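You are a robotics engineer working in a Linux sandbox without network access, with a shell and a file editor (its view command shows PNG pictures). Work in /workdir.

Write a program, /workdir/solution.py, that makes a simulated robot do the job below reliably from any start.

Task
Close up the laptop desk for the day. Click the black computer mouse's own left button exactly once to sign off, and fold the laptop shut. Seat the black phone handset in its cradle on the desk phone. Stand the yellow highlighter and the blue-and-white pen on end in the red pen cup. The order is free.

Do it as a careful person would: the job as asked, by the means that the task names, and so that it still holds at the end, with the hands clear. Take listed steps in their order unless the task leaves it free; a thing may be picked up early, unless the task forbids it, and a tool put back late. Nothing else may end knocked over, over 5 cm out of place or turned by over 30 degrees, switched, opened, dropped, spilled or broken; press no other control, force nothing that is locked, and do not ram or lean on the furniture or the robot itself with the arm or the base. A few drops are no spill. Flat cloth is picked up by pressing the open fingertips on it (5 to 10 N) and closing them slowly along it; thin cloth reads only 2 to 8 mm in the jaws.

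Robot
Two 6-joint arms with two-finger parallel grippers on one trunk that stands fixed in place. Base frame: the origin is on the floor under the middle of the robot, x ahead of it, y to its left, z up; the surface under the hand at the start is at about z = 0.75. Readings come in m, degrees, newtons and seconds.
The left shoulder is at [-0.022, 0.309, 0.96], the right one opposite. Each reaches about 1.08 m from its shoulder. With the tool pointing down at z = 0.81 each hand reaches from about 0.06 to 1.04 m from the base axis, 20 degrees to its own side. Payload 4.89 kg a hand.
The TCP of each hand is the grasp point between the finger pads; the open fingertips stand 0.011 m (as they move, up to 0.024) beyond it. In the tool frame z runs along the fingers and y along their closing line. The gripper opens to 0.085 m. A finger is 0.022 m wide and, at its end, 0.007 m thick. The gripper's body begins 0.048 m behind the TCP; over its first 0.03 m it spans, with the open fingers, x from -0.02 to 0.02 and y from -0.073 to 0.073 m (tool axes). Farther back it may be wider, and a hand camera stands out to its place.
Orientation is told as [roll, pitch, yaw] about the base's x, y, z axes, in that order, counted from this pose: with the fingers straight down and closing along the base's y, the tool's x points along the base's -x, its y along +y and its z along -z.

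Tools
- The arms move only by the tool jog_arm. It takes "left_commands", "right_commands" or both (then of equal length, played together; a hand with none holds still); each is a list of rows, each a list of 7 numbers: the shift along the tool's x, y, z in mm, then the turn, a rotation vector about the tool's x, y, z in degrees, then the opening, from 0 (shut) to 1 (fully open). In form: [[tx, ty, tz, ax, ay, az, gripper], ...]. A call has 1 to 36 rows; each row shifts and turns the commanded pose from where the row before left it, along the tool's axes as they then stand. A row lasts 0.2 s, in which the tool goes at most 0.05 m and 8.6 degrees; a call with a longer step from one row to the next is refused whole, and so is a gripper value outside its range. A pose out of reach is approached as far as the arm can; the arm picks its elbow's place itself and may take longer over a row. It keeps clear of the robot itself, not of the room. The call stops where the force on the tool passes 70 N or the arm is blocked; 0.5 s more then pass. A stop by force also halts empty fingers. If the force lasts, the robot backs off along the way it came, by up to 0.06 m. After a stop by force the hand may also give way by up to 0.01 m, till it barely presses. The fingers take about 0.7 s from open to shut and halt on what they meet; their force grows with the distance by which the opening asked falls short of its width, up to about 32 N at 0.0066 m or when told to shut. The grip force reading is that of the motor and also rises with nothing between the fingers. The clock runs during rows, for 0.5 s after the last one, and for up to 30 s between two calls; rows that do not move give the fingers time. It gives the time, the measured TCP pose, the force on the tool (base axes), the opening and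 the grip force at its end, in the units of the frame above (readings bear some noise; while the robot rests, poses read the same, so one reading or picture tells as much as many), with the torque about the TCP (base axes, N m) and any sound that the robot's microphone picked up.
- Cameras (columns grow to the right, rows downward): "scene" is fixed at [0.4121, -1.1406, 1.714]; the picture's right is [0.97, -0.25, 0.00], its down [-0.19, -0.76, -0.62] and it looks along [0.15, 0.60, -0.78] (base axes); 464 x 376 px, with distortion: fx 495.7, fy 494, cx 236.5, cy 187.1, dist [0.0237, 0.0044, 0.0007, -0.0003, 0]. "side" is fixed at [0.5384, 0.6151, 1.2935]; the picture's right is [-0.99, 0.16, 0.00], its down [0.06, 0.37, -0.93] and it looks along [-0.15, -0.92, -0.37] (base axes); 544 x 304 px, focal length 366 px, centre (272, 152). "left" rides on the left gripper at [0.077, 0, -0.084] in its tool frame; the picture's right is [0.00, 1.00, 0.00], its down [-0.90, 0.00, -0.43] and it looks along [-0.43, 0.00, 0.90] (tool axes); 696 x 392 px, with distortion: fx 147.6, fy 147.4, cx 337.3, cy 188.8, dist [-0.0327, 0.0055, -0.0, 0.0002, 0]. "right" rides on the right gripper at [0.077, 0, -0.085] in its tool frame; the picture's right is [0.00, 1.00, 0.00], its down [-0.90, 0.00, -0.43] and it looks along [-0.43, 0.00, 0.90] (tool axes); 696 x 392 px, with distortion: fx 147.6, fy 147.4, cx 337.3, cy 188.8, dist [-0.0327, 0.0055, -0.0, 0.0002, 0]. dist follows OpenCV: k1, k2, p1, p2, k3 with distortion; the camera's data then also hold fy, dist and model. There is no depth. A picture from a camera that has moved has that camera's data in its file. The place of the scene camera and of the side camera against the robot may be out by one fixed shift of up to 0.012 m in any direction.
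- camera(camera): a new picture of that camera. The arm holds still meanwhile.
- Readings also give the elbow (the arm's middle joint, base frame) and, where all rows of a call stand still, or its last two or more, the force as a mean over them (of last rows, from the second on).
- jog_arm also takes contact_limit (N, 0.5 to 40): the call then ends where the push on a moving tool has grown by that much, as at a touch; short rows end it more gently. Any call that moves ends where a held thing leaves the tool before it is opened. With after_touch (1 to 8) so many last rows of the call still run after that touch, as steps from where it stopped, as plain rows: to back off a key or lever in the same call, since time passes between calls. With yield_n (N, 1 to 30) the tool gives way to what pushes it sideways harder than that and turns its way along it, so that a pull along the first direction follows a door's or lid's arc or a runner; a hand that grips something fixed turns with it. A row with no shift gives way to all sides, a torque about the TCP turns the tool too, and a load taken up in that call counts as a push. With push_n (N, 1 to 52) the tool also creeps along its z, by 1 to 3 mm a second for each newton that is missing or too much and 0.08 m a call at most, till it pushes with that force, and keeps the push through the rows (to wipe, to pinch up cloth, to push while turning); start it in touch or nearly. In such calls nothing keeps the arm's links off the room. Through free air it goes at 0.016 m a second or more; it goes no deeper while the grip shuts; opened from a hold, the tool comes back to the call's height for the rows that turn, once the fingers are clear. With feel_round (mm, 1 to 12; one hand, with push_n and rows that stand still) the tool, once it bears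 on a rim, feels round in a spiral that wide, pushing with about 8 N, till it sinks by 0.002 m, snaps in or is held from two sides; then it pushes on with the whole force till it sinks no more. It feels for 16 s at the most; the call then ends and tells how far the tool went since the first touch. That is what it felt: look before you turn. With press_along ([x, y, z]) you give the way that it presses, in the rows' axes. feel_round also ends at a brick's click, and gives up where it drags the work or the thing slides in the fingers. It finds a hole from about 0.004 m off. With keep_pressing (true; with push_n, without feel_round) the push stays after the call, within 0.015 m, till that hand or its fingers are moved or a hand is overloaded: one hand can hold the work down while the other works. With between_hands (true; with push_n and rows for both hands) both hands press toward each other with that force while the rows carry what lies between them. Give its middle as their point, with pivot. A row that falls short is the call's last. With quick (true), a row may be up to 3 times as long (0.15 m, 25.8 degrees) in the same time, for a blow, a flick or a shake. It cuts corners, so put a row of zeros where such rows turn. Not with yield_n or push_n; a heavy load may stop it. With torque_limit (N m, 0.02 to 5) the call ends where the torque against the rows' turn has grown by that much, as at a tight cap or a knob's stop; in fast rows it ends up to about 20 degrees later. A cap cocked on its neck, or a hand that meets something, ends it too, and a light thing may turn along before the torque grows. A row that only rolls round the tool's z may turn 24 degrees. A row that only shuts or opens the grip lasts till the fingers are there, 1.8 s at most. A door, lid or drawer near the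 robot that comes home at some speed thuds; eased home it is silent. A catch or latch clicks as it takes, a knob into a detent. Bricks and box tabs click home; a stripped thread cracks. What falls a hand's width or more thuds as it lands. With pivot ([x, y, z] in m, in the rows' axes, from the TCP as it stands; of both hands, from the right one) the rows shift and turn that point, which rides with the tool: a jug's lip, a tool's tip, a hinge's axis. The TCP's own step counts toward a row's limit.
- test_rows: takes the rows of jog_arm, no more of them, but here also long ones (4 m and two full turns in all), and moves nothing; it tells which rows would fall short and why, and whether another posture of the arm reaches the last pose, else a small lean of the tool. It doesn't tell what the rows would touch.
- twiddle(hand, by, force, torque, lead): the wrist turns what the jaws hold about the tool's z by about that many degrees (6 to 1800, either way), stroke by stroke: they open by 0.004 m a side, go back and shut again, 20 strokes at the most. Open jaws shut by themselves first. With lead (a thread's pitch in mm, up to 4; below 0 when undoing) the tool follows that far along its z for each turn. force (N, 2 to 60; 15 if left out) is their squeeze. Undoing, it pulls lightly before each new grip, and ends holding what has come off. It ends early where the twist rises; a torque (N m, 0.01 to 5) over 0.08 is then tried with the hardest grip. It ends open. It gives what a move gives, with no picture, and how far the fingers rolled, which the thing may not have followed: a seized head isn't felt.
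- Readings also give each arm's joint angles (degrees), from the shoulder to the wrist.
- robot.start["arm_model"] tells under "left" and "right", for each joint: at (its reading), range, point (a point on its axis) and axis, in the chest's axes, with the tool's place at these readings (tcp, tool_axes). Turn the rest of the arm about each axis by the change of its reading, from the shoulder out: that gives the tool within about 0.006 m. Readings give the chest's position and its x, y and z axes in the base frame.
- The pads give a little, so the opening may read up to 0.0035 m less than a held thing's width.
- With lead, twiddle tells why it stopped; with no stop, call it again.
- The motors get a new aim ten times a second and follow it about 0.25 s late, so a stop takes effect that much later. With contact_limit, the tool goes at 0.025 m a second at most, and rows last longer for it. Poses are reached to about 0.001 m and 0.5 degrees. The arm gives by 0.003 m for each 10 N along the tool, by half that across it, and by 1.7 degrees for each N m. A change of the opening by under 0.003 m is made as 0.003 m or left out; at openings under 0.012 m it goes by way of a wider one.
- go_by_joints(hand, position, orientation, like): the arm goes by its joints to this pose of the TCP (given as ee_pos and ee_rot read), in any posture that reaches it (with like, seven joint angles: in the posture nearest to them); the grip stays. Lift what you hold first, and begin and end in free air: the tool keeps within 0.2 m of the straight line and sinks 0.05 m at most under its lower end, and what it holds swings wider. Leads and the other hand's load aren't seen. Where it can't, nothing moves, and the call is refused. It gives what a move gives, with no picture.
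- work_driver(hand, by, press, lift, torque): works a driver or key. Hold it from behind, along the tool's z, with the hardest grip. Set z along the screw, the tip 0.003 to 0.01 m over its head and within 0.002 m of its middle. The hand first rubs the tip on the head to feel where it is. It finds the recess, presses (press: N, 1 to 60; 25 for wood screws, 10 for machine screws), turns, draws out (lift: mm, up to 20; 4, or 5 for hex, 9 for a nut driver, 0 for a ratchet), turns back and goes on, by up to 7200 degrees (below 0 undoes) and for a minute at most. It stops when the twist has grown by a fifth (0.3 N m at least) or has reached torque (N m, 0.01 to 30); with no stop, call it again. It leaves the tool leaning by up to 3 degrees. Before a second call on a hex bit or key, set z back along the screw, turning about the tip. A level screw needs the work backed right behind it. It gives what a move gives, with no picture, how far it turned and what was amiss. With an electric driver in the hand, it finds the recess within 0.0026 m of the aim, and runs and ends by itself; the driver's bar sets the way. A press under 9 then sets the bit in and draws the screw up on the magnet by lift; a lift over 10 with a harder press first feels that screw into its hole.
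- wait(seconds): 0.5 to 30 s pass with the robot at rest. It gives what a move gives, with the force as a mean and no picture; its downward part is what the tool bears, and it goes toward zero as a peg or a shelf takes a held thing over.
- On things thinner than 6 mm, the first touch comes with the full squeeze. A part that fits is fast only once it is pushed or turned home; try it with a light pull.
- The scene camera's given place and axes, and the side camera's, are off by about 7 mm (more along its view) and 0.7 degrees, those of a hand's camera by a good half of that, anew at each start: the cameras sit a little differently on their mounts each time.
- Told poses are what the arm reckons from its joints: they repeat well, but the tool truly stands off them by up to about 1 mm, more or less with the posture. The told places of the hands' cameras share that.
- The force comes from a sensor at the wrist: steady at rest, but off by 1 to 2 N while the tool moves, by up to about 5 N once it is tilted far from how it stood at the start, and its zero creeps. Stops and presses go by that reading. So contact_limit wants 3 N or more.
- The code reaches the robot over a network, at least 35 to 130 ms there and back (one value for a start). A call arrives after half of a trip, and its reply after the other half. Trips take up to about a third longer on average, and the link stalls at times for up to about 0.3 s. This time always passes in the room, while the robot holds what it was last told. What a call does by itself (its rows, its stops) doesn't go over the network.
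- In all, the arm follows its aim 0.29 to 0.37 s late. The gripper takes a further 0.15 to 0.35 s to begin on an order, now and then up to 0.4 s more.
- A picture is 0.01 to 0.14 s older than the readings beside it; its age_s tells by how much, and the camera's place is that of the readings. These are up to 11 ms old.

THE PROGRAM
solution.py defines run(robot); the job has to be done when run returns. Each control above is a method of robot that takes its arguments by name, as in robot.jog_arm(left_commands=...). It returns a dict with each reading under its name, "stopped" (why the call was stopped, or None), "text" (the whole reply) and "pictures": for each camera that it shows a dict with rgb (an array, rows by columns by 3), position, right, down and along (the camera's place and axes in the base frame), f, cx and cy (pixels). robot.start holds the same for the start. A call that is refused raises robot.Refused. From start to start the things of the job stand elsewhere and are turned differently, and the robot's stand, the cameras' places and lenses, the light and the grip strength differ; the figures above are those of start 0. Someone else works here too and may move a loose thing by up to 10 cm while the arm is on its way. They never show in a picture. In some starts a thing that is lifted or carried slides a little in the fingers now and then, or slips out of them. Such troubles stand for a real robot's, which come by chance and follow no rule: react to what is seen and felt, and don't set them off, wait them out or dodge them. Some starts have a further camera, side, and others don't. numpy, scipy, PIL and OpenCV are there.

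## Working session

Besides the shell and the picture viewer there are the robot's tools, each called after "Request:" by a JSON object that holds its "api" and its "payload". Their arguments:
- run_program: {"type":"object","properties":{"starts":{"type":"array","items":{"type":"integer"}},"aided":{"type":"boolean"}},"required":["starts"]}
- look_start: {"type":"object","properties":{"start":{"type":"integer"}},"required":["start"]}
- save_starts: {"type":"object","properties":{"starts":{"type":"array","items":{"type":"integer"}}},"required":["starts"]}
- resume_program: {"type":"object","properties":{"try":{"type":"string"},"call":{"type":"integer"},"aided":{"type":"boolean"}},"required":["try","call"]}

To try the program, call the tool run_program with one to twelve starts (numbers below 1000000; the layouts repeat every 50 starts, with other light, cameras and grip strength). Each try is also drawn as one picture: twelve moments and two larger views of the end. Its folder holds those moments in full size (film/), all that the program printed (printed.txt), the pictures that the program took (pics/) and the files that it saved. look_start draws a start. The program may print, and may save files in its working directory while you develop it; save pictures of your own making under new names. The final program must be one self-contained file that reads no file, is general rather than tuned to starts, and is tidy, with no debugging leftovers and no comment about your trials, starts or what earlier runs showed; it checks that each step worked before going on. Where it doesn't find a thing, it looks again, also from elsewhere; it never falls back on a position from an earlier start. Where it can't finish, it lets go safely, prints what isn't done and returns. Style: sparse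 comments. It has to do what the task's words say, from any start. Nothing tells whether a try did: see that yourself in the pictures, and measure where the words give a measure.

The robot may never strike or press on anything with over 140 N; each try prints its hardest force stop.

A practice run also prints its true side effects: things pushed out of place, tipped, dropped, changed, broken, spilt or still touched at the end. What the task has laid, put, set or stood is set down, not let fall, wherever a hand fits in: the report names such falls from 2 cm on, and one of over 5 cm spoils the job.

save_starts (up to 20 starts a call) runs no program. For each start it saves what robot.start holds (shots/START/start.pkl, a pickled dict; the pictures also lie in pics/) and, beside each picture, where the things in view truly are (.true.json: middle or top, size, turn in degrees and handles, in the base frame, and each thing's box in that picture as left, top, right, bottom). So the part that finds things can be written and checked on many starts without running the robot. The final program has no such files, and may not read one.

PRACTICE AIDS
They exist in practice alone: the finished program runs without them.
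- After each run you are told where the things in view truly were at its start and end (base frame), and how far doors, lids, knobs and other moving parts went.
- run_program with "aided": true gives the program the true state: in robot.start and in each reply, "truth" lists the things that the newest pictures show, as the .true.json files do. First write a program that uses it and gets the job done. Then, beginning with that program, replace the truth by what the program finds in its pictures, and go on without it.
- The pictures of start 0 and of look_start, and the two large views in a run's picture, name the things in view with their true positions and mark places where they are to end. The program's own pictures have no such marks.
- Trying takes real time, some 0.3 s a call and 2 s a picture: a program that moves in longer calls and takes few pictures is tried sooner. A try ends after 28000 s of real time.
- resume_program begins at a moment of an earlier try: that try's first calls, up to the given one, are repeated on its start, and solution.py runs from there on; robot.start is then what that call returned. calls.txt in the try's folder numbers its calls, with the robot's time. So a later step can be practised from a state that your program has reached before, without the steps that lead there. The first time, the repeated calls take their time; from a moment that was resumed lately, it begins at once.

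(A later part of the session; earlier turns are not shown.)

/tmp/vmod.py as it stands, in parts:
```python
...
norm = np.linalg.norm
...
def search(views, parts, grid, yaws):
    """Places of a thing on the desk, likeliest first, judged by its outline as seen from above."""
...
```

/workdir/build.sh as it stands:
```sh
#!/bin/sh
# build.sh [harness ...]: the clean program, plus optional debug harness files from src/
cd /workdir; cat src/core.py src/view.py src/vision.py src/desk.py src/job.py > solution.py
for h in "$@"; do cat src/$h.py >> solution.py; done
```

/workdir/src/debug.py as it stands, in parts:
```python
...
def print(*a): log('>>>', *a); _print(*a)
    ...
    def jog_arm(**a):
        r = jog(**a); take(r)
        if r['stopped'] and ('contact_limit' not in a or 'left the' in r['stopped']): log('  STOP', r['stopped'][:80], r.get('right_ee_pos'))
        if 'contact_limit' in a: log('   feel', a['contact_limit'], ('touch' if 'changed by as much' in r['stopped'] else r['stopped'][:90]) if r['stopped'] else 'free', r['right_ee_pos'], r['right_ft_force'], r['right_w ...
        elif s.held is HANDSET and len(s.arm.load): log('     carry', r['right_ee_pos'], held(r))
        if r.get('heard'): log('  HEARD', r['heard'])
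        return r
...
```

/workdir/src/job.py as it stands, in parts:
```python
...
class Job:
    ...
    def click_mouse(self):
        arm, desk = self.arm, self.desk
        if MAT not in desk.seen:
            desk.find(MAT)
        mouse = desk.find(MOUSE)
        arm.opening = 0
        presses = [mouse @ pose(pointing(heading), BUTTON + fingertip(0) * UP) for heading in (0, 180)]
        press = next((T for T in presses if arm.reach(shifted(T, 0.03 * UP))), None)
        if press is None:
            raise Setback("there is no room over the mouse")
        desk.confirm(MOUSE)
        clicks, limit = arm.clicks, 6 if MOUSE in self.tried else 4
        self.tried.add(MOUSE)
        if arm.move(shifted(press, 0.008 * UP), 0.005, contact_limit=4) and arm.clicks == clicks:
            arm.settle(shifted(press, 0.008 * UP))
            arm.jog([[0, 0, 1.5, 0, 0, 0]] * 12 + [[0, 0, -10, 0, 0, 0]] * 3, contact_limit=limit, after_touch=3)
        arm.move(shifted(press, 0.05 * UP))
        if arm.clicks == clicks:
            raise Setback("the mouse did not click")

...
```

Request:
{"api": "resume_program", "payload": {"try": "017_start451", "call": 69, "aided": true}}

```text
start 451: the program ran to its end; ended at 135 s after 3 calls; force stops 0; side effects: none; picture: runs/018_start451/film.png
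truly, at the start (base frame, m): computer mouse left key middle [0.457, -0.577, 0.784], slid to -0.0 (shut 0.0, open 0.002); phone handset middle [0.64, -0.671, 0.825], turned 103.0 degrees; phone cradle top [0.889, -0.853, 0.762], turned -140.0 degrees; laptop lid middle [0.916, -0.56, 0.879], turned to 75.0 degrees (shut 0.0, open 125.0); highlighter middle [0.414, -0.369, 0.758], turned 178.0 degrees; pen cup middle [0.337, -0.273, 0.803], turned 89.0 degrees; pen middle [0.41, -0.06, 0.755], turned -180.0 degrees; highlighter cap middle [0.383, -0.368, 0.758], turned 178.0 degrees; computer mouse right key middle [0.468, -0.597, 0.784], slid to -0.0 (shut 0.0, open 0.002); mouse mat middle [0.435, -0.56, 0.751], turned -80.0 degrees; computer mouse middle [0.44, -0.6, 0.771], turned -60.0 degrees; keyboard alt key middle [0.536, -0.043, 0.767], slid to -0.0 (shut 0.0, open 0.003); keyboard ctrl key middle [0.526, -0.012, 0.767], slid to -0.0 (shut 0.0, open 0.003); keyboard z key middle [0.555, -0.037, 0.768], slid to -0.0 (shut 0.0, open 0.003); keyboard shift key middle [0.547, -0.007, 0.768], slid to -0.0 (shut 0.0, open 0.003); keyboard x key middle [0.561, -0.055, 0.768], slid to -0.0 (shut 0.0, open 0.003)
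truly, at the end (base frame, m): computer mouse left key middle [0.457, -0.577, 0.784], slid to -0.0 (shut 0.0, open 0.002); phone handset middle [0.888, -0.856, 0.837], turned 39.0 degrees; phone cradle top [0.889, -0.853, 0.762], turned -140.0 degrees; laptop lid middle [0.916, -0.56, 0.879], turned to 75.0 degrees (shut 0.0, open 125.0); highlighter middle [0.414, -0.369, 0.758], turned 178.0 degrees; pen cup middle [0.337, -0.273, 0.803], turned 89.0 degrees; pen middle [0.41, -0.06, 0.755], turned -180.0 degrees; computer mouse right key middle [0.468, -0.597, 0.784], slid to -0.0 (shut 0.0, open 0.002); computer mouse middle [0.44, -0.6, 0.771], turned -60.0 degrees; mouse mat middle [0.435, -0.56, 0.751], turned -80.0 degrees; highlighter cap middle [0.383, -0.368, 0.758], turned 178.0 degrees; keyboard pad point key middle [0.635, -0.366, 0.767], slid to -0.0 (shut 0.0, open 0.003); desk stapler middle [0.422, -0.837, 0.767], turned -55.0 degrees; keyboard pad zero key middle [0.626, -0.339, 0.767], slid to -0.0 (shut 0.0, open 0.003); desk stapler arm middle [0.418, -0.84, 0.791], turned to -0.0 degrees (shut 0.0, open 8.0); charging lead middle [0.372, -0.826, 0.752]
truly, parts that move: computer mouse left key slides from 0 (shut) to 2 (open) mm: -0 at the start, -0 to 0.6 on the way, -0 at the end; laptop lid turns from 0 (shut) to 125 (open) degrees: 75 at the start, 75 to 75 on the way, 75 at the end; computer mouse right key slides from 0 (shut) to 2 (open) mm: -0 at the start, -0 to -0 on the way, -0 at the end; keyboard alt key slides from 0 (shut) to 3 (open) mm: -0 at the start, -0 to -0 on the way, -0 at the end; keyboard ctrl key slides from 0 (shut) to 3 (open) mm: -0 at the start, -0 to -0 on the way, -0 at the end; keyboard z key slides from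 0 (shut) to 3 (open) mm: -0 at the start, -0 to -0 on the way, -0 at the end; keyboard shift key slides from 0 (shut) to 3 (open) mm: -0 at the start, -0 to -0 on the way, -0 at the end; keyboard x key slides from 0 (shut) to 3 (open) mm: -0 at the start, -0 to -0 on the way, -0 at the end
[0.4692, -0.5628, 0.8162] [-0.1, -0.3, 0.3] None None [('left key', -0.0, [0.457, -0.577, 0.784]), ('right key', -0.0, [0.468, -0.597, 0.784])]
[0.4694, -0.563, 0.8078] [0.6, 0.2, 2.6] click stopped in row 9 (right hand): [('left key', 0.0006, [0.457, -0.578, 0.783]), ('right key', -0.0, [0.468, -0.597, 0.784])]
0 0 None None [('left key', 0.0005, [0.457, -0.578, 0.784]), ('right key', -0.0, [0.468, -0.597, 0.784])]
[0.469, -0.5623, 0.8373] [-0.3, 0.5, -1.1] None None [('left key', -0.0, [0.457, -0.577, 0.784]), ('right key', -0.0, [0.468, -0.597, 0.784])]
```

```bash
cd /workdir && ./build.sh
```

```text
(no output)
```

```bash
cd /workdir && cat > solution.py <<'E'
def run(robot):
    def show(r):
        print(r['right_ee_pos'], r['right_ft_force'], r.get('heard'), r.get('stopped') and r['stopped'][:18], [(t['name'][15:16], t.get('now'), t.get('open'), t['centre'][2]) for t in r.get('truth') or [] if 'mouse' in t['name'] and 'mat' not in t['name']])
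    still = [[0] * 7] * 2
    show(robot.jog_arm(right_commands=[[0, 0, 1.5, 0, 0, 0, 0]] * 4 + still))
    for i in range(14):
        r = robot.jog_arm(right_commands=[[0, 0, 0.5, 0, 0, 0, 0]] + still); show(r)
        if r['right_ft_force'][2] > 16: break
    for i in range(7):
        show(robot.jog_arm(right_commands=[[0, 0, -1, 0, 0, 0, 0]] + still))
    show(robot.jog_arm(right_commands=[[0, 0, -10, 0, 0, 0, 0]] * 3))
E
```

```text
(no output)
```

Request:
{"api": "resume_program", "payload": {"try": "017_start451", "call": 69, "aided": true}}

```text
start 451: the program ran to its end; ended at 162 s after 23 calls; force stops 0; side effects: none; picture: runs/019_start451/film.png
truly, at the start (base frame, m): computer mouse left key middle [0.457, -0.577, 0.784], slid to -0.0 (shut 0.0, open 0.002); phone handset middle [0.64, -0.671, 0.825], turned 103.0 degrees; phone cradle top [0.889, -0.853, 0.762], turned -140.0 degrees; laptop lid middle [0.916, -0.56, 0.879], turned to 75.0 degrees (shut 0.0, open 125.0); highlighter middle [0.414, -0.369, 0.758], turned 178.0 degrees; pen cup middle [0.337, -0.273, 0.803], turned 89.0 degrees; pen middle [0.41, -0.06, 0.755], turned -180.0 degrees; highlighter cap middle [0.383, -0.368, 0.758], turned 178.0 degrees; computer mouse right key middle [0.468, -0.597, 0.784], slid to -0.0 (shut 0.0, open 0.002); mouse mat middle [0.435, -0.56, 0.751], turned -80.0 degrees; computer mouse middle [0.44, -0.6, 0.771], turned -60.0 degrees; keyboard alt key middle [0.536, -0.043, 0.767], slid to -0.0 (shut 0.0, open 0.003); keyboard ctrl key middle [0.526, -0.012, 0.767], slid to -0.0 (shut 0.0, open 0.003); keyboard z key middle [0.555, -0.037, 0.768], slid to -0.0 (shut 0.0, open 0.003); keyboard shift key middle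 [0.547, -0.007, 0.768], slid to -0.0 (shut 0.0, open 0.003); keyboard x key middle [0.561, -0.055, 0.768], slid to -0.0 (shut 0.0, open 0.003)
truly, at the end (base frame, m): computer mouse left key middle [0.457, -0.577, 0.784], slid to -0.0 (shut 0.0, open 0.002); phone handset middle [0.888, -0.856, 0.837], turned 39.0 degrees; phone cradle top [0.889, -0.853, 0.762], turned -140.0 degrees; laptop lid middle [0.916, -0.56, 0.879], turned to 75.0 degrees (shut 0.0, open 125.0); highlighter middle [0.414, -0.369, 0.758], turned 178.0 degrees; pen cup middle [0.337, -0.273, 0.803], turned 89.0 degrees; pen middle [0.41, -0.06, 0.755], turned -180.0 degrees; computer mouse right key middle [0.468, -0.596, 0.784], slid to -0.0 (shut 0.0, open 0.002); computer mouse middle [0.44, -0.6, 0.771], turned -59.0 degrees; mouse mat middle [0.435, -0.56, 0.751], turned -80.0 degrees; highlighter cap middle [0.383, -0.368, 0.758], turned 178.0 degrees; keyboard pad point key middle [0.635, -0.366, 0.767], slid to -0.0 (shut 0.0, open 0.003); desk stapler middle [0.422, -0.837, 0.767], turned -55.0 degrees; keyboard pad zero key middle [0.626, -0.339, 0.767], slid to -0.0 (shut 0.0, open 0.003); desk stapler arm middle [0.418, -0.84, 0.791], turned to -0.0 degrees (shut 0.0, open 8.0); charging lead middle [0.372, -0.826, 0.752]
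truly, parts that move: computer mouse left key slides from 0 (shut) to 2 (open) mm: -0 at the start, -0 to 1.5 on the way, -0 at the end; laptop lid turns from 0 (shut) to 125 (open) degrees: 75 at the start, 75 to 75 on the way, 75 at the end; computer mouse right key slides from 0 (shut) to 2 (open) mm: -0 at the start, -0 to -0 on the way, -0 at the end; keyboard alt key slides from 0 (shut) to 3 (open) mm: -0 at the start, -0 to -0 on the way, -0 at the end; keyboard ctrl key slides from 0 (shut) to 3 (open) mm: -0 at the start, -0 to -0 on the way, -0 at the end; keyboard z key slides from 0 (shut) to 3 (open) mm: -0 at the start, -0 to -0 on the way, -0 at the end; keyboard shift key slides from 0 (shut) to 3 (open) mm: -0 at the start, -0 to -0 on the way, -0 at the end; keyboard x key slides from 0 (shut) to 3 (open) mm: -0 at the start, -0 to -0 on the way, -0 at the end
.5627, 0.8086] [-0.1, 0.0, -0.3] None None [('l', -0.0, None, 0.784), ('r', -0.0, None, 0.784), ('', None, None, 0.771)]
[0.4695, -0.5627, 0.8082] [0.1, -1.0, 1.2] None None [('l', 0.0, None, 0.784), ('r', -0.0, None, 0.784), ('', None, None, 0.771)]
[0.4695, -0.5627, 0.8081] [0.4, -0.8, 1.6] None None [('l', 0.0001, None, 0.784), ('r', -0.0, None, 0.784), ('', None, None, 0.771)]
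[0.469, -0.5626, 0.8077] [-0.1, -0.5, 2.5] None None [('l', 0.0004, None, 0.784), ('r', -0.0, None, 0.784), ('', None, None, 0.772)]
[0.469, -0.5626, 0.8077] [0.2, -0.6, 3.0] None None [('l', 0.0004, None, 0.784), ('r', -0.0, None, 0.784), ('', None, None, 0.771)]
[0.4693, -0.5627, 0.807] [-0.6, -0.1, 3.5] click None [('l', 0.001, None, 0.783), ('r', -0.0, None, 0.784), ('', None, None, 0.772)]
[0.4692, -0.5627, 0.8066] [-0.8, 0.2, 4.1] None None [('l', 0.0014, None, 0.783), ('r', -0.0, None, 0.784), ('', None, None, 0.771)]
[0.4693, -0.5627, 0.8066] [-0.9, 0.2, 4.4] None None [('l', 0.0014, None, 0.783), ('r', -0.0, None, 0.784), ('', None, None, 0.771)]
[0.4692, -0.5628, 0.8065] [-0.4, 0.1, 4.6] None None [('l', 0.0015, None, 0.783), ('r', -0.0, None, 0.784), ('', None, None, 0.771)]
[0.4689, -0.5628, 0.8065] [-1.3, 0.5, 7.7] None None [('l', 0.0015, None, 0.783), ('r', -0.0, None, 0.784), ('', None, None, 0.771)]
[0.4689, -0.5628, 0.8065] [-1.1, 0.5, 7.6] None None [('l', 0.0015, None, 0.783), ('r', -0.0, None, 0.784), ('', None, None, 0.771)]
[0.4689, -0.5628, 0.8065] [-0.6, 0.4, 5.5] None None [('l', 0.0015, None, 0.783), ('r', -0.0, None, 0.784), ('', None, None, 0.771)]
[0.469, -0.5628, 0.8069] [-0.1, 0.2, 3.8] None None [('l', 0.0012, None, 0.783), ('r', -0.0, None, 0.784), ('', None, None, 0.771)]
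[0.469, -0.5627, 0.8074] [0.2, -0.4, 3.2] None None [('l', 0.001, None, 0.783), ('r', -0.0, None, 0.784), ('', None, None, 0.771)]
[0.4694, -0.5627, 0.8077] [0.8, 0.5, 1.3] None None [('l', 0.0003, None, 0.784), ('r', -0.0, None, 0.784), ('', None, None, 0.771)]
[0.4694, -0.5626, 0.8081] [0.3, -0.1, 0.5] None None [('l', -0.0, None, 0.784), ('r', -0.0, None, 0.784), ('', None, None, 0.771)]
[0.4695, -0.5626, 0.8093] [0.2, 0.2, -0.7] None None [('l', -0.0, None, 0.784), ('r', -0.0, None, 0.784), ('', None, None, 0.771)]
[0.4694, -0.5626, 0.8104] [0.2, 0.2, -0.4] None None [('l', -0.0, None, 0.784), ('r', -0.0, None, 0.784), ('', None, None, 0.771)]
[0.4693, -0.5624, 0.8408] [-0.2, 0.7, -1.4] None None [('l', -0.0, None, 0.784), ('r', -0.0, None, 0.784), ('', None, None, 0.771)]
```

```bash
cd /workdir && ./build.sh
```

```text
(no output)
```

```bash
cd /workdir && sed -i 's/clicks, limit = arm.clicks, 6 if MOUSE in self.tried else 4/clicks, limit = arm.clicks, 12 if MOUSE in self.tried else 7/' src/job.py && cat > tools/third.py <<'E'
import glob,re,numpy as np,sys
for f in sorted(glob.glob(f'/workdir/runs/{sys.argv[1]}*/log.txt')):
    for l in open(f):
        m=re.search(r'moved (.*?) (\[.*?\]) -> (\[.*?\]) .* tcp (.*)',l)
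        if m:
            a,b,t=(np.array(eval(m[i]) or (0,0,0)) for i in (2,3,4))
            if np.linalg.norm(a-b)>.012: print(f.split('/')[-2],l.strip()[:150])
E
python3 tools/third.py 01[0-7]
```

```text
010_start0 530   moved pen cup [0.282, -0.17, 0.803] -> [0.287, -0.236, 0.803] 121.0 121.0 0 tcp [0.4, -0.0603, 0.8869]
010_start4 327   moved phone handset [0.507, -0.435, 0.825] -> [0.557, -0.472, 0.763] -127.0 -127.0 90 tcp [0.5262, -0.4491, 0.9154]
010_start4 338   moved lucky bamboo [0.865, -0.995, 0.978] -> [0.869, -1.008, 0.956] -177.0 -166.0 7 tcp [0.8014, -0.8175, 0.9829]
011_start36 94   moved phone handset [0.942, -0.845, 0.847] -> [0.94, -0.853, 0.838] 40.0 39.0 3 tcp [0.9434, -0.8375, 0.9093]
011_start4 233   moved pen cup [0.343, -0.221, 0.803] -> [0.402, -0.242, 0.803] -95.0 -95.0 0 tcp [0.3969, -0.3193, 0.8908]
011_start4 239   moved pen cup [0.402, -0.242, 0.803] -> [0.387, -0.233, 0.787] -95.0 2.0 84 tcp [0.4014, -0.3206, 0.8328]
015_start0 343   moved highlighter [0.292, -0.179, 0.808] -> [0.284, -0.171, 0.799] -135.0 -135.0 180 tcp [0.2888, -0.1753, 0.8461]
015_start36 134   moved phone handset [0.943, -0.846, 0.852] -> [0.94, -0.853, 0.838] 40.0 38.0 3 tcp [0.9431, -0.838, 0.911]
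017_start172 261   moved highlighter [0.328, -0.067, 0.809] -> [0.328, -0.078, 0.799] 180.0 -180.0 179 tcp [0.3283, -0.0718, 0.8449]
```

```bash
cd /workdir && ./build.sh debug
```

```text
(no output)
```

Request:
{"api": "run_program", "payload": {"starts": [1002,1053,1105,1156,1207,1260,1311,1362,1415,1466,1518,1569], "aided": true}}

```text
start 1002: the program ran to its end; ended at 329 s after 203 calls; force stops 0; side effects: none; picture: runs/020_start1002/film.png
truly, at the start (base frame, m): computer mouse left key middle [0.407, -0.528, 0.784], slid to -0.0 (shut 0.0, open 0.002); phone handset middle [0.587, -0.505, 0.825], turned -2.0 degrees; phone cradle top [0.839, -0.804, 0.762], turned -140.0 degrees; laptop lid middle [0.866, -0.51, 0.879], turned to 75.0 degrees (shut 0.0, open 125.0); highlighter middle [0.363, -0.319, 0.758], turned 178.0 degrees; pen cup middle [0.275, -0.201, 0.803], turned 139.0 degrees; pen middle [0.36, -0.01, 0.755], turned 180.0 degrees; task lamp head middle [0.712, -0.625, 1.356], turned to -0.0 degrees (shut -30.0, open 40.0); laser copier power key middle [0.556, -0.775, 0.988], slid to -0.0 (shut 0.0, open 0.003); keyboard alt key middle [0.486, 0.006, 0.767], slid to -0.0 (shut 0.0, open 0.003); keyboard x key middle [0.511, -0.005, 0.768], slid to -0.0 (shut 0.0, open 0.003); keyboard z key middle [0.505, 0.013, 0.768], slid to -0.0 (shut 0.0, open 0.003); keyboard c key middle [0.517, -0.023, 0.768], slid to -0.0 (shut 0.0, open 0.003); keyboard s key middle [0.528, 0.008, 0.769], slid to -0.0 (shut 0.0, open 0.003); keyboard ctrl key middle [0.476, 0.038, 0.767], slid to -0.0 (shut 0.0, open 0.003); keyboard a key middle [0.523, 0.027, 0.769], slid to -0.0 (shut 0.0, open 0.003)
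truly, at the end (base frame, m): computer mouse left key middle [0.407, -0.528, 0.784], slid to -0.0 (shut 0.0, open 0.002); phone handset middle [0.835, -0.806, 0.837], turned 41.0 degrees; phone cradle top [0.836, -0.805, 0.762], turned -139.0 degrees; laptop lid middle [0.785, -0.51, 0.775], turned to -0.0 degrees (shut 0.0, open 125.0); highlighter middle [0.272, -0.22, 0.799], turned -92.0 degrees; pen cup middle [0.274, -0.202, 0.803], turned 137.0 degrees; pen middle [0.256, -0.179, 0.824], turned -135.0 degrees; highlighter cap middle [0.272, -0.213, 0.77], turned -92.0 degrees; mouse mat middle [0.385, -0.51, 0.751], turned -80.0 degrees; keyboard right alt key middle [0.533, -0.148, 0.767], slid to -0.0 (shut 0.0, open 0.003); keyboard right ctrl key middle [0.543, -0.18, 0.767], slid to -0.0 (shut 0.0, open 0.003); keyboard left key middle [0.554, -0.217, 0.767], slid to -0.0 (shut 0.0, open 0.003); keyboard down key middle [0.56, -0.235, 0.767], slid to -0.0 (shut 0.0, open 0.003); keyboard space key middle [0.51, -0.071, 0.767], slid to -0.0 (shut 0.0, open 0.003); keyboard right key middle [0.565, -0.253, 0.767], slid to -0.0 (shut 0.0, open 0.003); computer mouse middle [0.39, -0.55, 0.771], turned -60.0 degrees
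truly, parts that move: computer mouse left key slides from 0 (shut) to 2 (open) mm: -0 at the start, -0 to -0 on the way, -0 at the end; laptop lid turns from 0 (shut) to 125 (open) degrees: 75 at the start, -0 to 75 on the way, -0 at the end; task lamp head turns from -30 (shut) to 40 (open) degrees: -0 at the start, -0 to -0 on the way, -0 at the end; laser copier power key slides from 0 (shut) to 3 (open) mm: -0 at the start, -0 to -0 on the way, -0 at the end; keyboard alt key slides from 0 (shut) to 3 (open) mm: -0 at the start, -0 to -0 on the way, -0 at the end; keyboard x key slides from 0 (shut) to 3 (open) mm: -0 at the start, -0 to -0 on the way, -0 at the end; keyboard z key slides from 0 (shut) to 3 (open) mm: -0 at the start, -0 to -0 on the way, -0 at the end; keyboard c key slides from 0 (shut) to 3 (open) mm: -0 at the start, -0 to -0 on the way, -0 at the end
All done.

start 1053: the program ran to its end; ended at 306 s after 175 calls; force stops 0; side effects: none; picture: runs/020_start1053/film.png
truly, at the start (base frame, m): computer mouse left key middle [0.407, -0.527, 0.784], slid to -0.0 (shut 0.0, open 0.002); phone handset middle [0.518, -0.599, 0.825], turned 131.0 degrees; phone cradle top [0.839, -0.803, 0.762], turned -140.0 degrees; laptop lid middle [0.866, -0.51, 0.879], turned to 75.0 degrees (shut 0.0, open 125.0); highlighter middle [0.364, -0.319, 0.758], turned 178.0 degrees; pen cup middle [0.362, -0.178, 0.803], turned 35.0 degrees; pen middle [0.36, -0.01, 0.755], turned -180.0 degrees; laser copier power key middle [0.556, -0.775, 0.988], slid to -0.0 (shut 0.0, open 0.003); task lamp head middle [0.713, -0.625, 1.356], turned to -0.0 degrees (shut -30.0, open 40.0); computer mouse right key middle [0.418, -0.547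, 0.784], slid to -0.0 (shut 0.0, open 0.002); computer mouse middle [0.39, -0.55, 0.771], turned -60.0 degrees; mouse mat middle [0.385, -0.51, 0.751], turned -80.0 degrees; keyboard pad plus key middle [0.59, -0.334, 0.767], slid to -0.0 (shut 0.0, open 0.003); keyboard pad point key middle [0.585, -0.316, 0.767], slid to -0.0 (shut 0.0, open 0.003); keyboard alt key middle [0.486, 0.007, 0.767], slid to -0.0 (shut 0.0, open 0.003); keyboard pad minus key middle [0.61, -0.328, 0.768], slid to -0.0 (shut 0.0, open 0.003)
truly, at the end (base frame, m): computer mouse left key middle [0.407, -0.527, 0.784], slid to -0.0 (shut 0.0, open 0.002); phone handset middle [0.839, -0.806, 0.837], turned -141.0 degrees; phone cradle top [0.839, -0.803, 0.762], turned -140.0 degrees; laptop lid middle [0.785, -0.51, 0.775], turned to -0.0 degrees (shut 0.0, open 125.0); highlighter middle [0.375, -0.191, 0.799], turned -44.0 degrees; pen cup middle [0.362, -0.178, 0.803], turned 35.0 degrees; pen middle [0.356, -0.149, 0.824], turned -165.0 degrees; highlighter cap middle [0.37, -0.187, 0.77], turned -44.0 degrees; keyboard right alt key middle [0.533, -0.148, 0.767], slid to -0.0 (shut 0.0, open 0.003); keyboard right ctrl key middle [0.543, -0.18, 0.767], slid to -0.0 (shut 0.0, open 0.003); keyboard left key middle [0.554, -0.216, 0.767], slid to -0.0 (shut 0.0, open 0.003); keyboard down key middle [0.56, -0.235, 0.767], slid to -0.0 (shut 0.0, open 0.003); keyboard space key middle [0.51, -0.071, 0.767], slid to -0.0 (shut 0.0, open 0.003); keyboard slash key middle [0.555, -0.15, 0.768], slid to -0.0 (shut 0.0, open 0.003); keyboard right key middle [0.565, -0.253, 0.767], slid to -0.0 (shut 0.0, open 0.003); keyboard right shift key middle [0.563, -0.176, 0.768], slid to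 -0.0 (shut 0.0, open 0.003)
truly, parts that move: computer mouse left key slides from 0 (shut) to 2 (open) mm: -0 at the start, -0 to -0 on the way, -0 at the end; laptop lid turns from 0 (shut) to 125 (open) degrees: 75 at the start, -0 to 75.5 on the way, -0 at the end; laser copier power key slides from 0 (shut) to 3 (open) mm: -0 at the start, -0 to -0 on the way, -0 at the end; task lamp head turns from -30 (shut) to 40 (open) degrees: -0 at the start, -0 to -0 on the way, -0 at the end; computer mouse right key slides from 0 (shut) to 2 (open) mm: -0 at the start, -0 to -0 on the way, -0 at the end; keyboard pad plus key slides from 0 (shut) to 3 (open) mm: -0 at the start, -0 to -0 on the way, -0 at the end; keyboard pad point key slides from 0 (shut) to 3 (open) mm: -0 at the start, -0 to -0 on the way, -0 at the end; keyboard alt key slides from 0 (shut) to 3 (open) mm: -0 at the start, -0 to -0 on the way, -0 at the end
All done.

start 1105: the program ran to its end; ended at 336 s after 184 calls; force stops 0; side effects: none; picture: runs/020_start1105/film.png
truly, at the start (base frame, m): computer mouse left key middle [0.407, -0.528, 0.784], slid to -0.0 (shut 0.0, open 0.002); phone handset middle [0.46, -0.67, 0.825], turned 93.0 degrees; phone cradle top [0.839, -0.804, 0.762], turned -140.0 degrees; laptop lid middle [0.866, -0.51, 0.879], turned to 75.0 degrees (shut 0.0, open 125.0); highlighter middle [0.363, -0.319, 0.758], turned 178.0 degrees; pen cup middle [0.276, -0.061, 0.803], turned 27.0 degrees; pen middle [0.36, -0.01, 0.755], turned 180.0 degrees; laser copier power key middle [0.556, -0.775, 0.988], slid to -0.0 (shut 0.0, open 0.003); task lamp head middle [0.712, -0.625, 1.356], turned to -0.0 degrees (shut -30.0, open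 40.0); computer mouse right key middle [0.418, -0.547, 0.784], slid to -0.0 (shut 0.0, open 0.002); computer mouse middle [0.39, -0.55, 0.771], turned -60.0 degrees; mouse mat middle [0.385, -0.51, 0.751], turned -80.0 degrees; laser copier scan key middle [0.388, -0.909, 0.988], slid to -0.0 (shut 0.0, open 0.003); keyboard alt key middle [0.486, 0.006, 0.767], slid to -0.0 (shut 0.0, open 0.003); keyboard x key middle [0.511, -0.005, 0.768], slid to -0.0 (shut 0.0, open 0.003); keyboard c key middle [0.517, -0.023, 0.768], slid to -0.0 (shut 0.0, open 0.003)
truly, at the end (base frame, m): computer mouse left key middle [0.407, -0.528, 0.784], slid to -0.0 (shut 0.0, open 0.002); phone handset middle [0.836, -0.805, 0.837], turned 40.0 degrees; phone cradle top [0.839, -0.804, 0.762], turned -140.0 degrees; laptop lid middle [0.785, -0.51, 0.775], turned to -0.0 degrees (shut 0.0, open 125.0); highlighter middle [0.271, -0.045, 0.799], turned 105.0 degrees; pen cup middle [0.276, -0.061, 0.803], turned 27.0 degrees; pen middle [0.292, -0.087, 0.824], turned -1.0 degrees; highlighter cap middle [0.273, -0.054, 0.77], turned 105.0 degrees; keyboard alt key middle [0.486, 0.006, 0.767], slid to -0.0 (shut 0.0, open 0.003); keyboard ctrl key middle [0.476, 0.038, 0.767], slid to -0.0 (shut 0.0, open 0.003); keyboard space key middle [0.51, -0.071, 0.767], slid to -0.0 (shut 0.0, open 0.003); keyboard z key middle [0.505, 0.013, 0.768], slid to -0.0 (shut 0.0, open 0.003); keyboard x key middle [0.511, -0.005, 0.768], slid to -0.0 (shut 0.0, open 0.003); keyboard shift key middle [0.497, 0.042, 0.768], slid to -0.0 (shut 0.0, open 0.003); keyboard c key middle [0.517, -0.023, 0.768], slid to -0.0 (shut 0.0, open 0.003); keyboard v key middle [0.522, -0.041, 0.768], slid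 to -0.0 (shut 0.0, open 0.003)
truly, parts that move: computer mouse left key slides from 0 (shut) to 2 (open) mm: -0 at the start, -0 to -0 on the way, -0 at the end; laptop lid turns from 0 (shut) to 125 (open) degrees: 75 at the start, -0 to 75 on the way, -0 at the end; laser copier power key slides from 0 (shut) to 3 (open) mm: -0 at the start, -0 to -0 on the way, -0 at the end; task lamp head turns from -30 (shut) to 40 (open) degrees: -0 at the start, -0 to -0 on the way, -0 at the end; computer mouse right key slides from 0 (shut) to 2 (open) mm: -0 at the start, -0 to -0 on the way, -0 at the end; laser copier scan key slides from 0 (shut) to 3 (open) mm: -0 at the start, -0 to -0 on the way, -0 at the end; keyboard alt key slides from 0 (shut) to 3 (open) mm: -0 at the start, -0 to -0 on the way, -0 at the end; keyboard x key slides from 0 (shut) to 3 (open) mm: -0 at the start, -0 to -0 on the way, -0 at the end
All done.

start 1156: the program ran to its end; ended at 443 s after 259 calls; force stops 0; side effects: none; picture: runs/020_start1156/film.png
truly, at the start (base frame, m): computer mouse left key middle [0.407, -0.577, 0.784], slid to -0.0 (shut 0.0, open 0.002); phone handset middle [0.641, -0.578, 0.825], turned -86.0 degrees; phone cradle top [0.839, -0.853, 0.762], turned -140.0 degrees; laptop lid middle [0.866, -0.56, 0.879], turned to 75.0 degrees (shut 0.0, open 125.0); highlighter middle [0.364, -0.369, 0.758], turned 178.0 degrees; pen cup middle [0.368, -0.226, 0.803], turned -35.0 degrees; pen middle [0.36, -0.06, 0.755], turned -180.0 degrees; laser copier scan key middle [0.388, -0.959, 0.988], slid to -0.0 (shut 0.0, open 0.003); laser copier copy key middle [0.353, -0.987, 0.988], slid to -0.0 (shut 0.0, open 0.003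); laser copier power key middle [0.556, -0.825, 0.988], slid to -0.0 (shut 0.0, open 0.003); keyboard shift key middle [0.497, -0.007, 0.768], slid to -0.0 (shut 0.0, open 0.003); keyboard ctrl key middle [0.476, -0.012, 0.767], slid to -0.0 (shut 0.0, open 0.003); keyboard z key middle [0.505, -0.037, 0.768], slid to -0.0 (shut 0.0, open 0.003); keyboard caps key middle [0.515, 0.002, 0.769], slid to -0.0 (shut 0.0, open 0.003); keyboard alt key middle [0.486, -0.043, 0.767], slid to -0.0 (shut 0.0, open 0.003); keyboard a key middle [0.523, -0.023, 0.769], slid to -0.0 (shut 0.0, open 0.003)
truly, at the end (base frame, m): computer mouse left key middle [0.407, -0.577, 0.784], slid to -0.0 (shut 0.0, open 0.002); phone handset middle [0.837, -0.854, 0.837], turned -141.0 degrees; phone cradle top [0.839, -0.853, 0.762], turned -140.0 degrees; laptop lid middle [0.785, -0.56, 0.775], turned to -0.0 degrees (shut 0.0, open 125.0); highlighter middle [0.38, -0.238, 0.799], turned -45.0 degrees; pen cup middle [0.368, -0.226, 0.803], turned -35.0 degrees; pen middle [0.361, -0.198, 0.824], turned -165.0 degrees; highlighter cap middle [0.374, -0.232, 0.77], turned -45.0 degrees; keyboard right alt key middle [0.533, -0.198, 0.767], slid to -0.0 (shut 0.0, open 0.003); keyboard right ctrl key middle [0.543, -0.23, 0.767], slid to -0.0 (shut 0.0, open 0.003); keyboard space key middle [0.51, -0.121, 0.767], slid to -0.0 (shut 0.0, open 0.003); keyboard left key middle [0.554, -0.266, 0.767], slid to -0.0 (shut 0.0, open 0.003); keyboard point key middle [0.55, -0.182, 0.768], slid to -0.0 (shut 0.0, open 0.003); keyboard down key middle [0.56, -0.285, 0.767], slid to -0.0 (shut 0.0, open 0.003); keyboard slash key middle [0.555, -0.2, 0.768], slid to -0.0 (shut 0.0, open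 0.003); keyboard comma key middle [0.544, -0.164, 0.768], slid to -0.0 (shut 0.0, open 0.003)
truly, parts that move: computer mouse left key slides from 0 (shut) to 2 (open) mm: -0 at the start, -0 to -0 on the way, -0 at the end; laptop lid turns from 0 (shut) to 125 (open) degrees: 75 at the start, -0 to 75.4 on the way, -0 at the end; laser copier scan key slides from 0 (shut) to 3 (open) mm: -0 at the start, -0 to -0 on the way, -0 at the end; laser copier copy key slides from 0 (shut) to 3 (open) mm: -0 at the start, -0 to -0 on the way, -0 at the end; laser copier power key slides from 0 (shut) to 3 (open) mm: -0 at the start, -0 to -0 on the way, -0 at the end; keyboard shift key slides from 0 (shut) to 3 (open) mm: -0 at the start, -0 to -0 on the way, -0 at the end; keyboard ctrl key slides from 0 (shut) to 3 (open) mm: -0 at the start, -0 to -0 on the way, -0 at the end; keyboard z key slides from 0 (shut) to 3 (open) mm: -0 at the start, -0 to -0 on the way, -0 at the end
Setback: the mouse has moved
All done.

start 1207: the program ran to its end; ended at 352 s after 203 calls; force stops 0; side effects: none; picture: runs/020_start1207/film.png
truly, at the start (base frame, m): computer mouse left key middle [0.457, -0.577, 0.784], slid to -0.0 (shut 0.0, open 0.002); phone handset middle [0.501, -0.731, 0.825], turned 56.0 degrees; phone cradle top [0.889, -0.853, 0.762], turned -140.0 degrees; laptop lid middle [0.916, -0.56, 0.879], turned to 75.0 degrees (shut 0.0, open 125.0); highlighter middle [0.414, -0.369, 0.758], turned 178.0 degrees; pen cup middle [0.325, -0.228, 0.803], turned 141.0 degrees; pen middle [0.41, -0.06, 0.755], turned -180.0 degrees; laser copier power key middle [0.606, -0.825, 0.988], slid to -0.0 (shut 0.0, open 0.003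); computer mouse right key middle [0.468, -0.597, 0.784], slid to -0.0 (shut 0.0, open 0.002); computer mouse middle [0.44, -0.6, 0.771], turned -60.0 degrees; mouse mat middle [0.435, -0.56, 0.751], turned -80.0 degrees; laser copier scan key middle [0.438, -0.959, 0.988], slid to -0.0 (shut 0.0, open 0.003); desk stapler arm middle [0.418, -0.84, 0.791], turned to -0.0 degrees (shut 0.0, open 8.0); laser copier copy key middle [0.403, -0.987, 0.988], slid to -0.0 (shut 0.0, open 0.003); task lamp head middle [0.763, -0.675, 1.356], turned to -0.0 degrees (shut -30.0, open 40.0); keyboard ctrl key middle [0.526, -0.012, 0.767], slid to -0.0 (shut 0.0, open 0.003)
truly, at the end (base frame, m): computer mouse left key middle [0.457, -0.578, 0.784], slid to -0.0 (shut 0.0, open 0.002); phone handset middle [0.888, -0.856, 0.837], turned 39.0 degrees; phone cradle top [0.889, -0.853, 0.762], turned -140.0 degrees; laptop lid middle [0.835, -0.56, 0.775], turned to -0.0 degrees (shut 0.0, open 125.0); highlighter middle [0.329, -0.243, 0.799], turned -75.0 degrees; pen cup middle [0.325, -0.228, 0.803], turned 141.0 degrees; pen middle [0.317, -0.199, 0.824], turned -174.0 degrees; highlighter cap middle [0.327, -0.234, 0.77], turned -75.0 degrees; keyboard right alt key middle [0.583, -0.198, 0.767], slid to -0.0 (shut 0.0, open 0.003); keyboard space key middle [0.56, -0.121, 0.767], slid to -0.0 (shut 0.0, open 0.003); keyboard right ctrl key middle [0.593, -0.23, 0.767], slid to -0.0 (shut 0.0, open 0.003); keyboard left key middle [0.604, -0.266, 0.767], slid to -0.0 (shut 0.0, open 0.003); keyboard comma key middle [0.594, -0.164, 0.768], slid to -0.0 (shut 0.0, open 0.003); keyboard m key middle [0.589, -0.146, 0.768], slid to -0.0 (shut 0.0, open 0.003); keyboard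 point key middle [0.6, -0.182, 0.768], slid to -0.0 (shut 0.0, open 0.003); keyboard n key middle [0.583, -0.127, 0.768], slid to -0.0 (shut 0.0, open 0.003)
truly, parts that move: computer mouse left key slides from 0 (shut) to 2 (open) mm: -0 at the start, -0 to -0 on the way, -0 at the end; laptop lid turns from 0 (shut) to 125 (open) degrees: 75 at the start, -0 to 75 on the way, -0 at the end; laser copier power key slides from 0 (shut) to 3 (open) mm: -0 at the start, -0 to -0 on the way, -0 at the end; computer mouse right key slides from 0 (shut) to 2 (open) mm: -0 at the start, -0 to -0 on the way, -0 at the end; laser copier scan key slides from 0 (shut) to 3 (open) mm: -0 at the start, -0 to -0 on the way, -0 at the end; desk stapler arm turns from 0 (shut) to 8 (open) degrees: -0 at the start, -0 to -0 on the way, -0 at the end; laser copier copy key slides from 0 (shut) to 3 (open) mm: -0 at the start, -0 to -0 on the way, -0 at the end; task lamp head turns from -30 (shut) to 40 (open) degrees: -0 at the start, -0 to -0 on the way, -0 at the end
Setback: it slipped out of the fingers
All done.

start 1260: the program ran to its end; ended at 483 s after 287 calls; force stops 0; side effects: none; picture: runs/020_start1260/film.png
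truly, at the start (base frame, m): computer mouse left key middle [0.407, -0.577, 0.784], slid to -0.0 (shut 0.0, open 0.002); phone handset middle [0.531, -0.555, 0.825], turned -133.0 degrees; phone cradle top [0.839, -0.853, 0.762], turned -140.0 degrees; laptop lid middle [0.866, -0.56, 0.879], turned to 75.0 degrees (shut 0.0, open 125.0); highlighter middle [0.364, -0.369, 0.758], turned 178.0 degrees; pen cup middle [0.271, -0.279, 0.803], turned -92.0 degrees; pen middle [0.36, -0.06, 0.755], turned -180.0 degrees; computer mouse right key middle [0.418, -0.597, 0.784], slid to -0.0 (shut 0.0, open 0.002); keyboard shift key middle [0.497, -0.007, 0.768], slid to -0.0 (shut 0.0, open 0.003); keyboard ctrl key middle [0.476, -0.012, 0.767], slid to -0.0 (shut 0.0, open 0.003); keyboard caps key middle [0.515, 0.002, 0.769], slid to -0.0 (shut 0.0, open 0.003); keyboard a key middle [0.523, -0.023, 0.769], slid to -0.0 (shut 0.0, open 0.003); keyboard z key middle [0.505, -0.037, 0.768], slid to -0.0 (shut 0.0, open 0.003); keyboard tab key middle [0.534, 0.011, 0.77], slid to -0.0 (shut 0.0, open 0.003); keyboard alt key middle [0.486, -0.043, 0.767], slid to -0.0 (shut 0.0, open 0.003); keyboard q key middle [0.541, -0.012, 0.77], slid to -0.0 (shut 0.0, open 0.003)
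truly, at the end (base frame, m): computer mouse left key middle [0.407, -0.577, 0.784], slid to -0.0 (shut 0.0, open 0.002); phone handset middle [0.837, -0.856, 0.837], turned -140.0 degrees; phone cradle top [0.839, -0.853, 0.762], turned -140.0 degrees; laptop lid middle [0.785, -0.56, 0.775], turned to -0.0 degrees (shut 0.0, open 125.0); highlighter middle [0.275, -0.304, 0.799], turned -139.0 degrees; pen cup middle [0.279, -0.295, 0.803], turned -102.0 degrees; pen middle [0.262, -0.269, 0.824], turned -58.0 degrees; highlighter cap middle [0.275, -0.304, 0.768], turned -139.0 degrees; mouse mat middle [0.385, -0.56, 0.751], turned -80.0 degrees; keyboard right alt key middle [0.533, -0.198, 0.767], slid to -0.0 (shut 0.0, open 0.003); keyboard right ctrl key middle [0.543, -0.23, 0.767], slid to -0.0 (shut 0.0, open 0.003); keyboard left key middle [0.554, -0.266, 0.767], slid to -0.0 (shut 0.0, open 0.003); computer mouse middle [0.39, -0.6, 0.771], turned -60.0 degrees; computer mouse right key middle [0.418, -0.597, 0.784], slid to -0.0 (shut 0.0, open 0.002); keyboard down key middle [0.56, -0.285, 0.767], slid to -0.0 (shut 0.0, open 0.003); keyboard space key middle [0.51, -0.121, 0.767], slid to -0.0 (shut 0.0, open 0.003)
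truly, parts that move: computer mouse left key slides from 0 (shut) to 2 (open) mm: -0 at the start, -0 to -0 on the way, -0 at the end; laptop lid turns from 0 (shut) to 125 (open) degrees: 75 at the start, -0 to 75 on the way, -0 at the end; computer mouse right key slides from 0 (shut) to 2 (open) mm: -0 at the start, -0 to -0 on the way, -0 at the end; keyboard shift key slides from 0 (shut) to 3 (open) mm: -0 at the start, -0 to -0 on the way, -0 at the end; keyboard ctrl key slides from 0 (shut) to 3 (open) mm: -0 at the start, -0 to -0 on the way, -0 at the end; keyboard caps key slides from 0 (shut) to 3 (open) mm: -0 at the start, -0 to -0 on the way, -0 at the end; keyboard a key slides from 0 (shut) to 3 (open) mm: -0 at the start, -0 to -0 on the way, -0 at the end; keyboard z key slides from 0 (shut) to 3 (open) mm: -0 at the start, -0 to -0 on the way, -0 at the end
Setback: the fingers missed the pen
Setback: the pen does not stand in the cup
Setback: it slipped out of the fingers
All done.

start 1311: the program ran to its end; ended at 329 s after 191 calls; force stops 0; side effects: none; picture: runs/020_start1311/film.png
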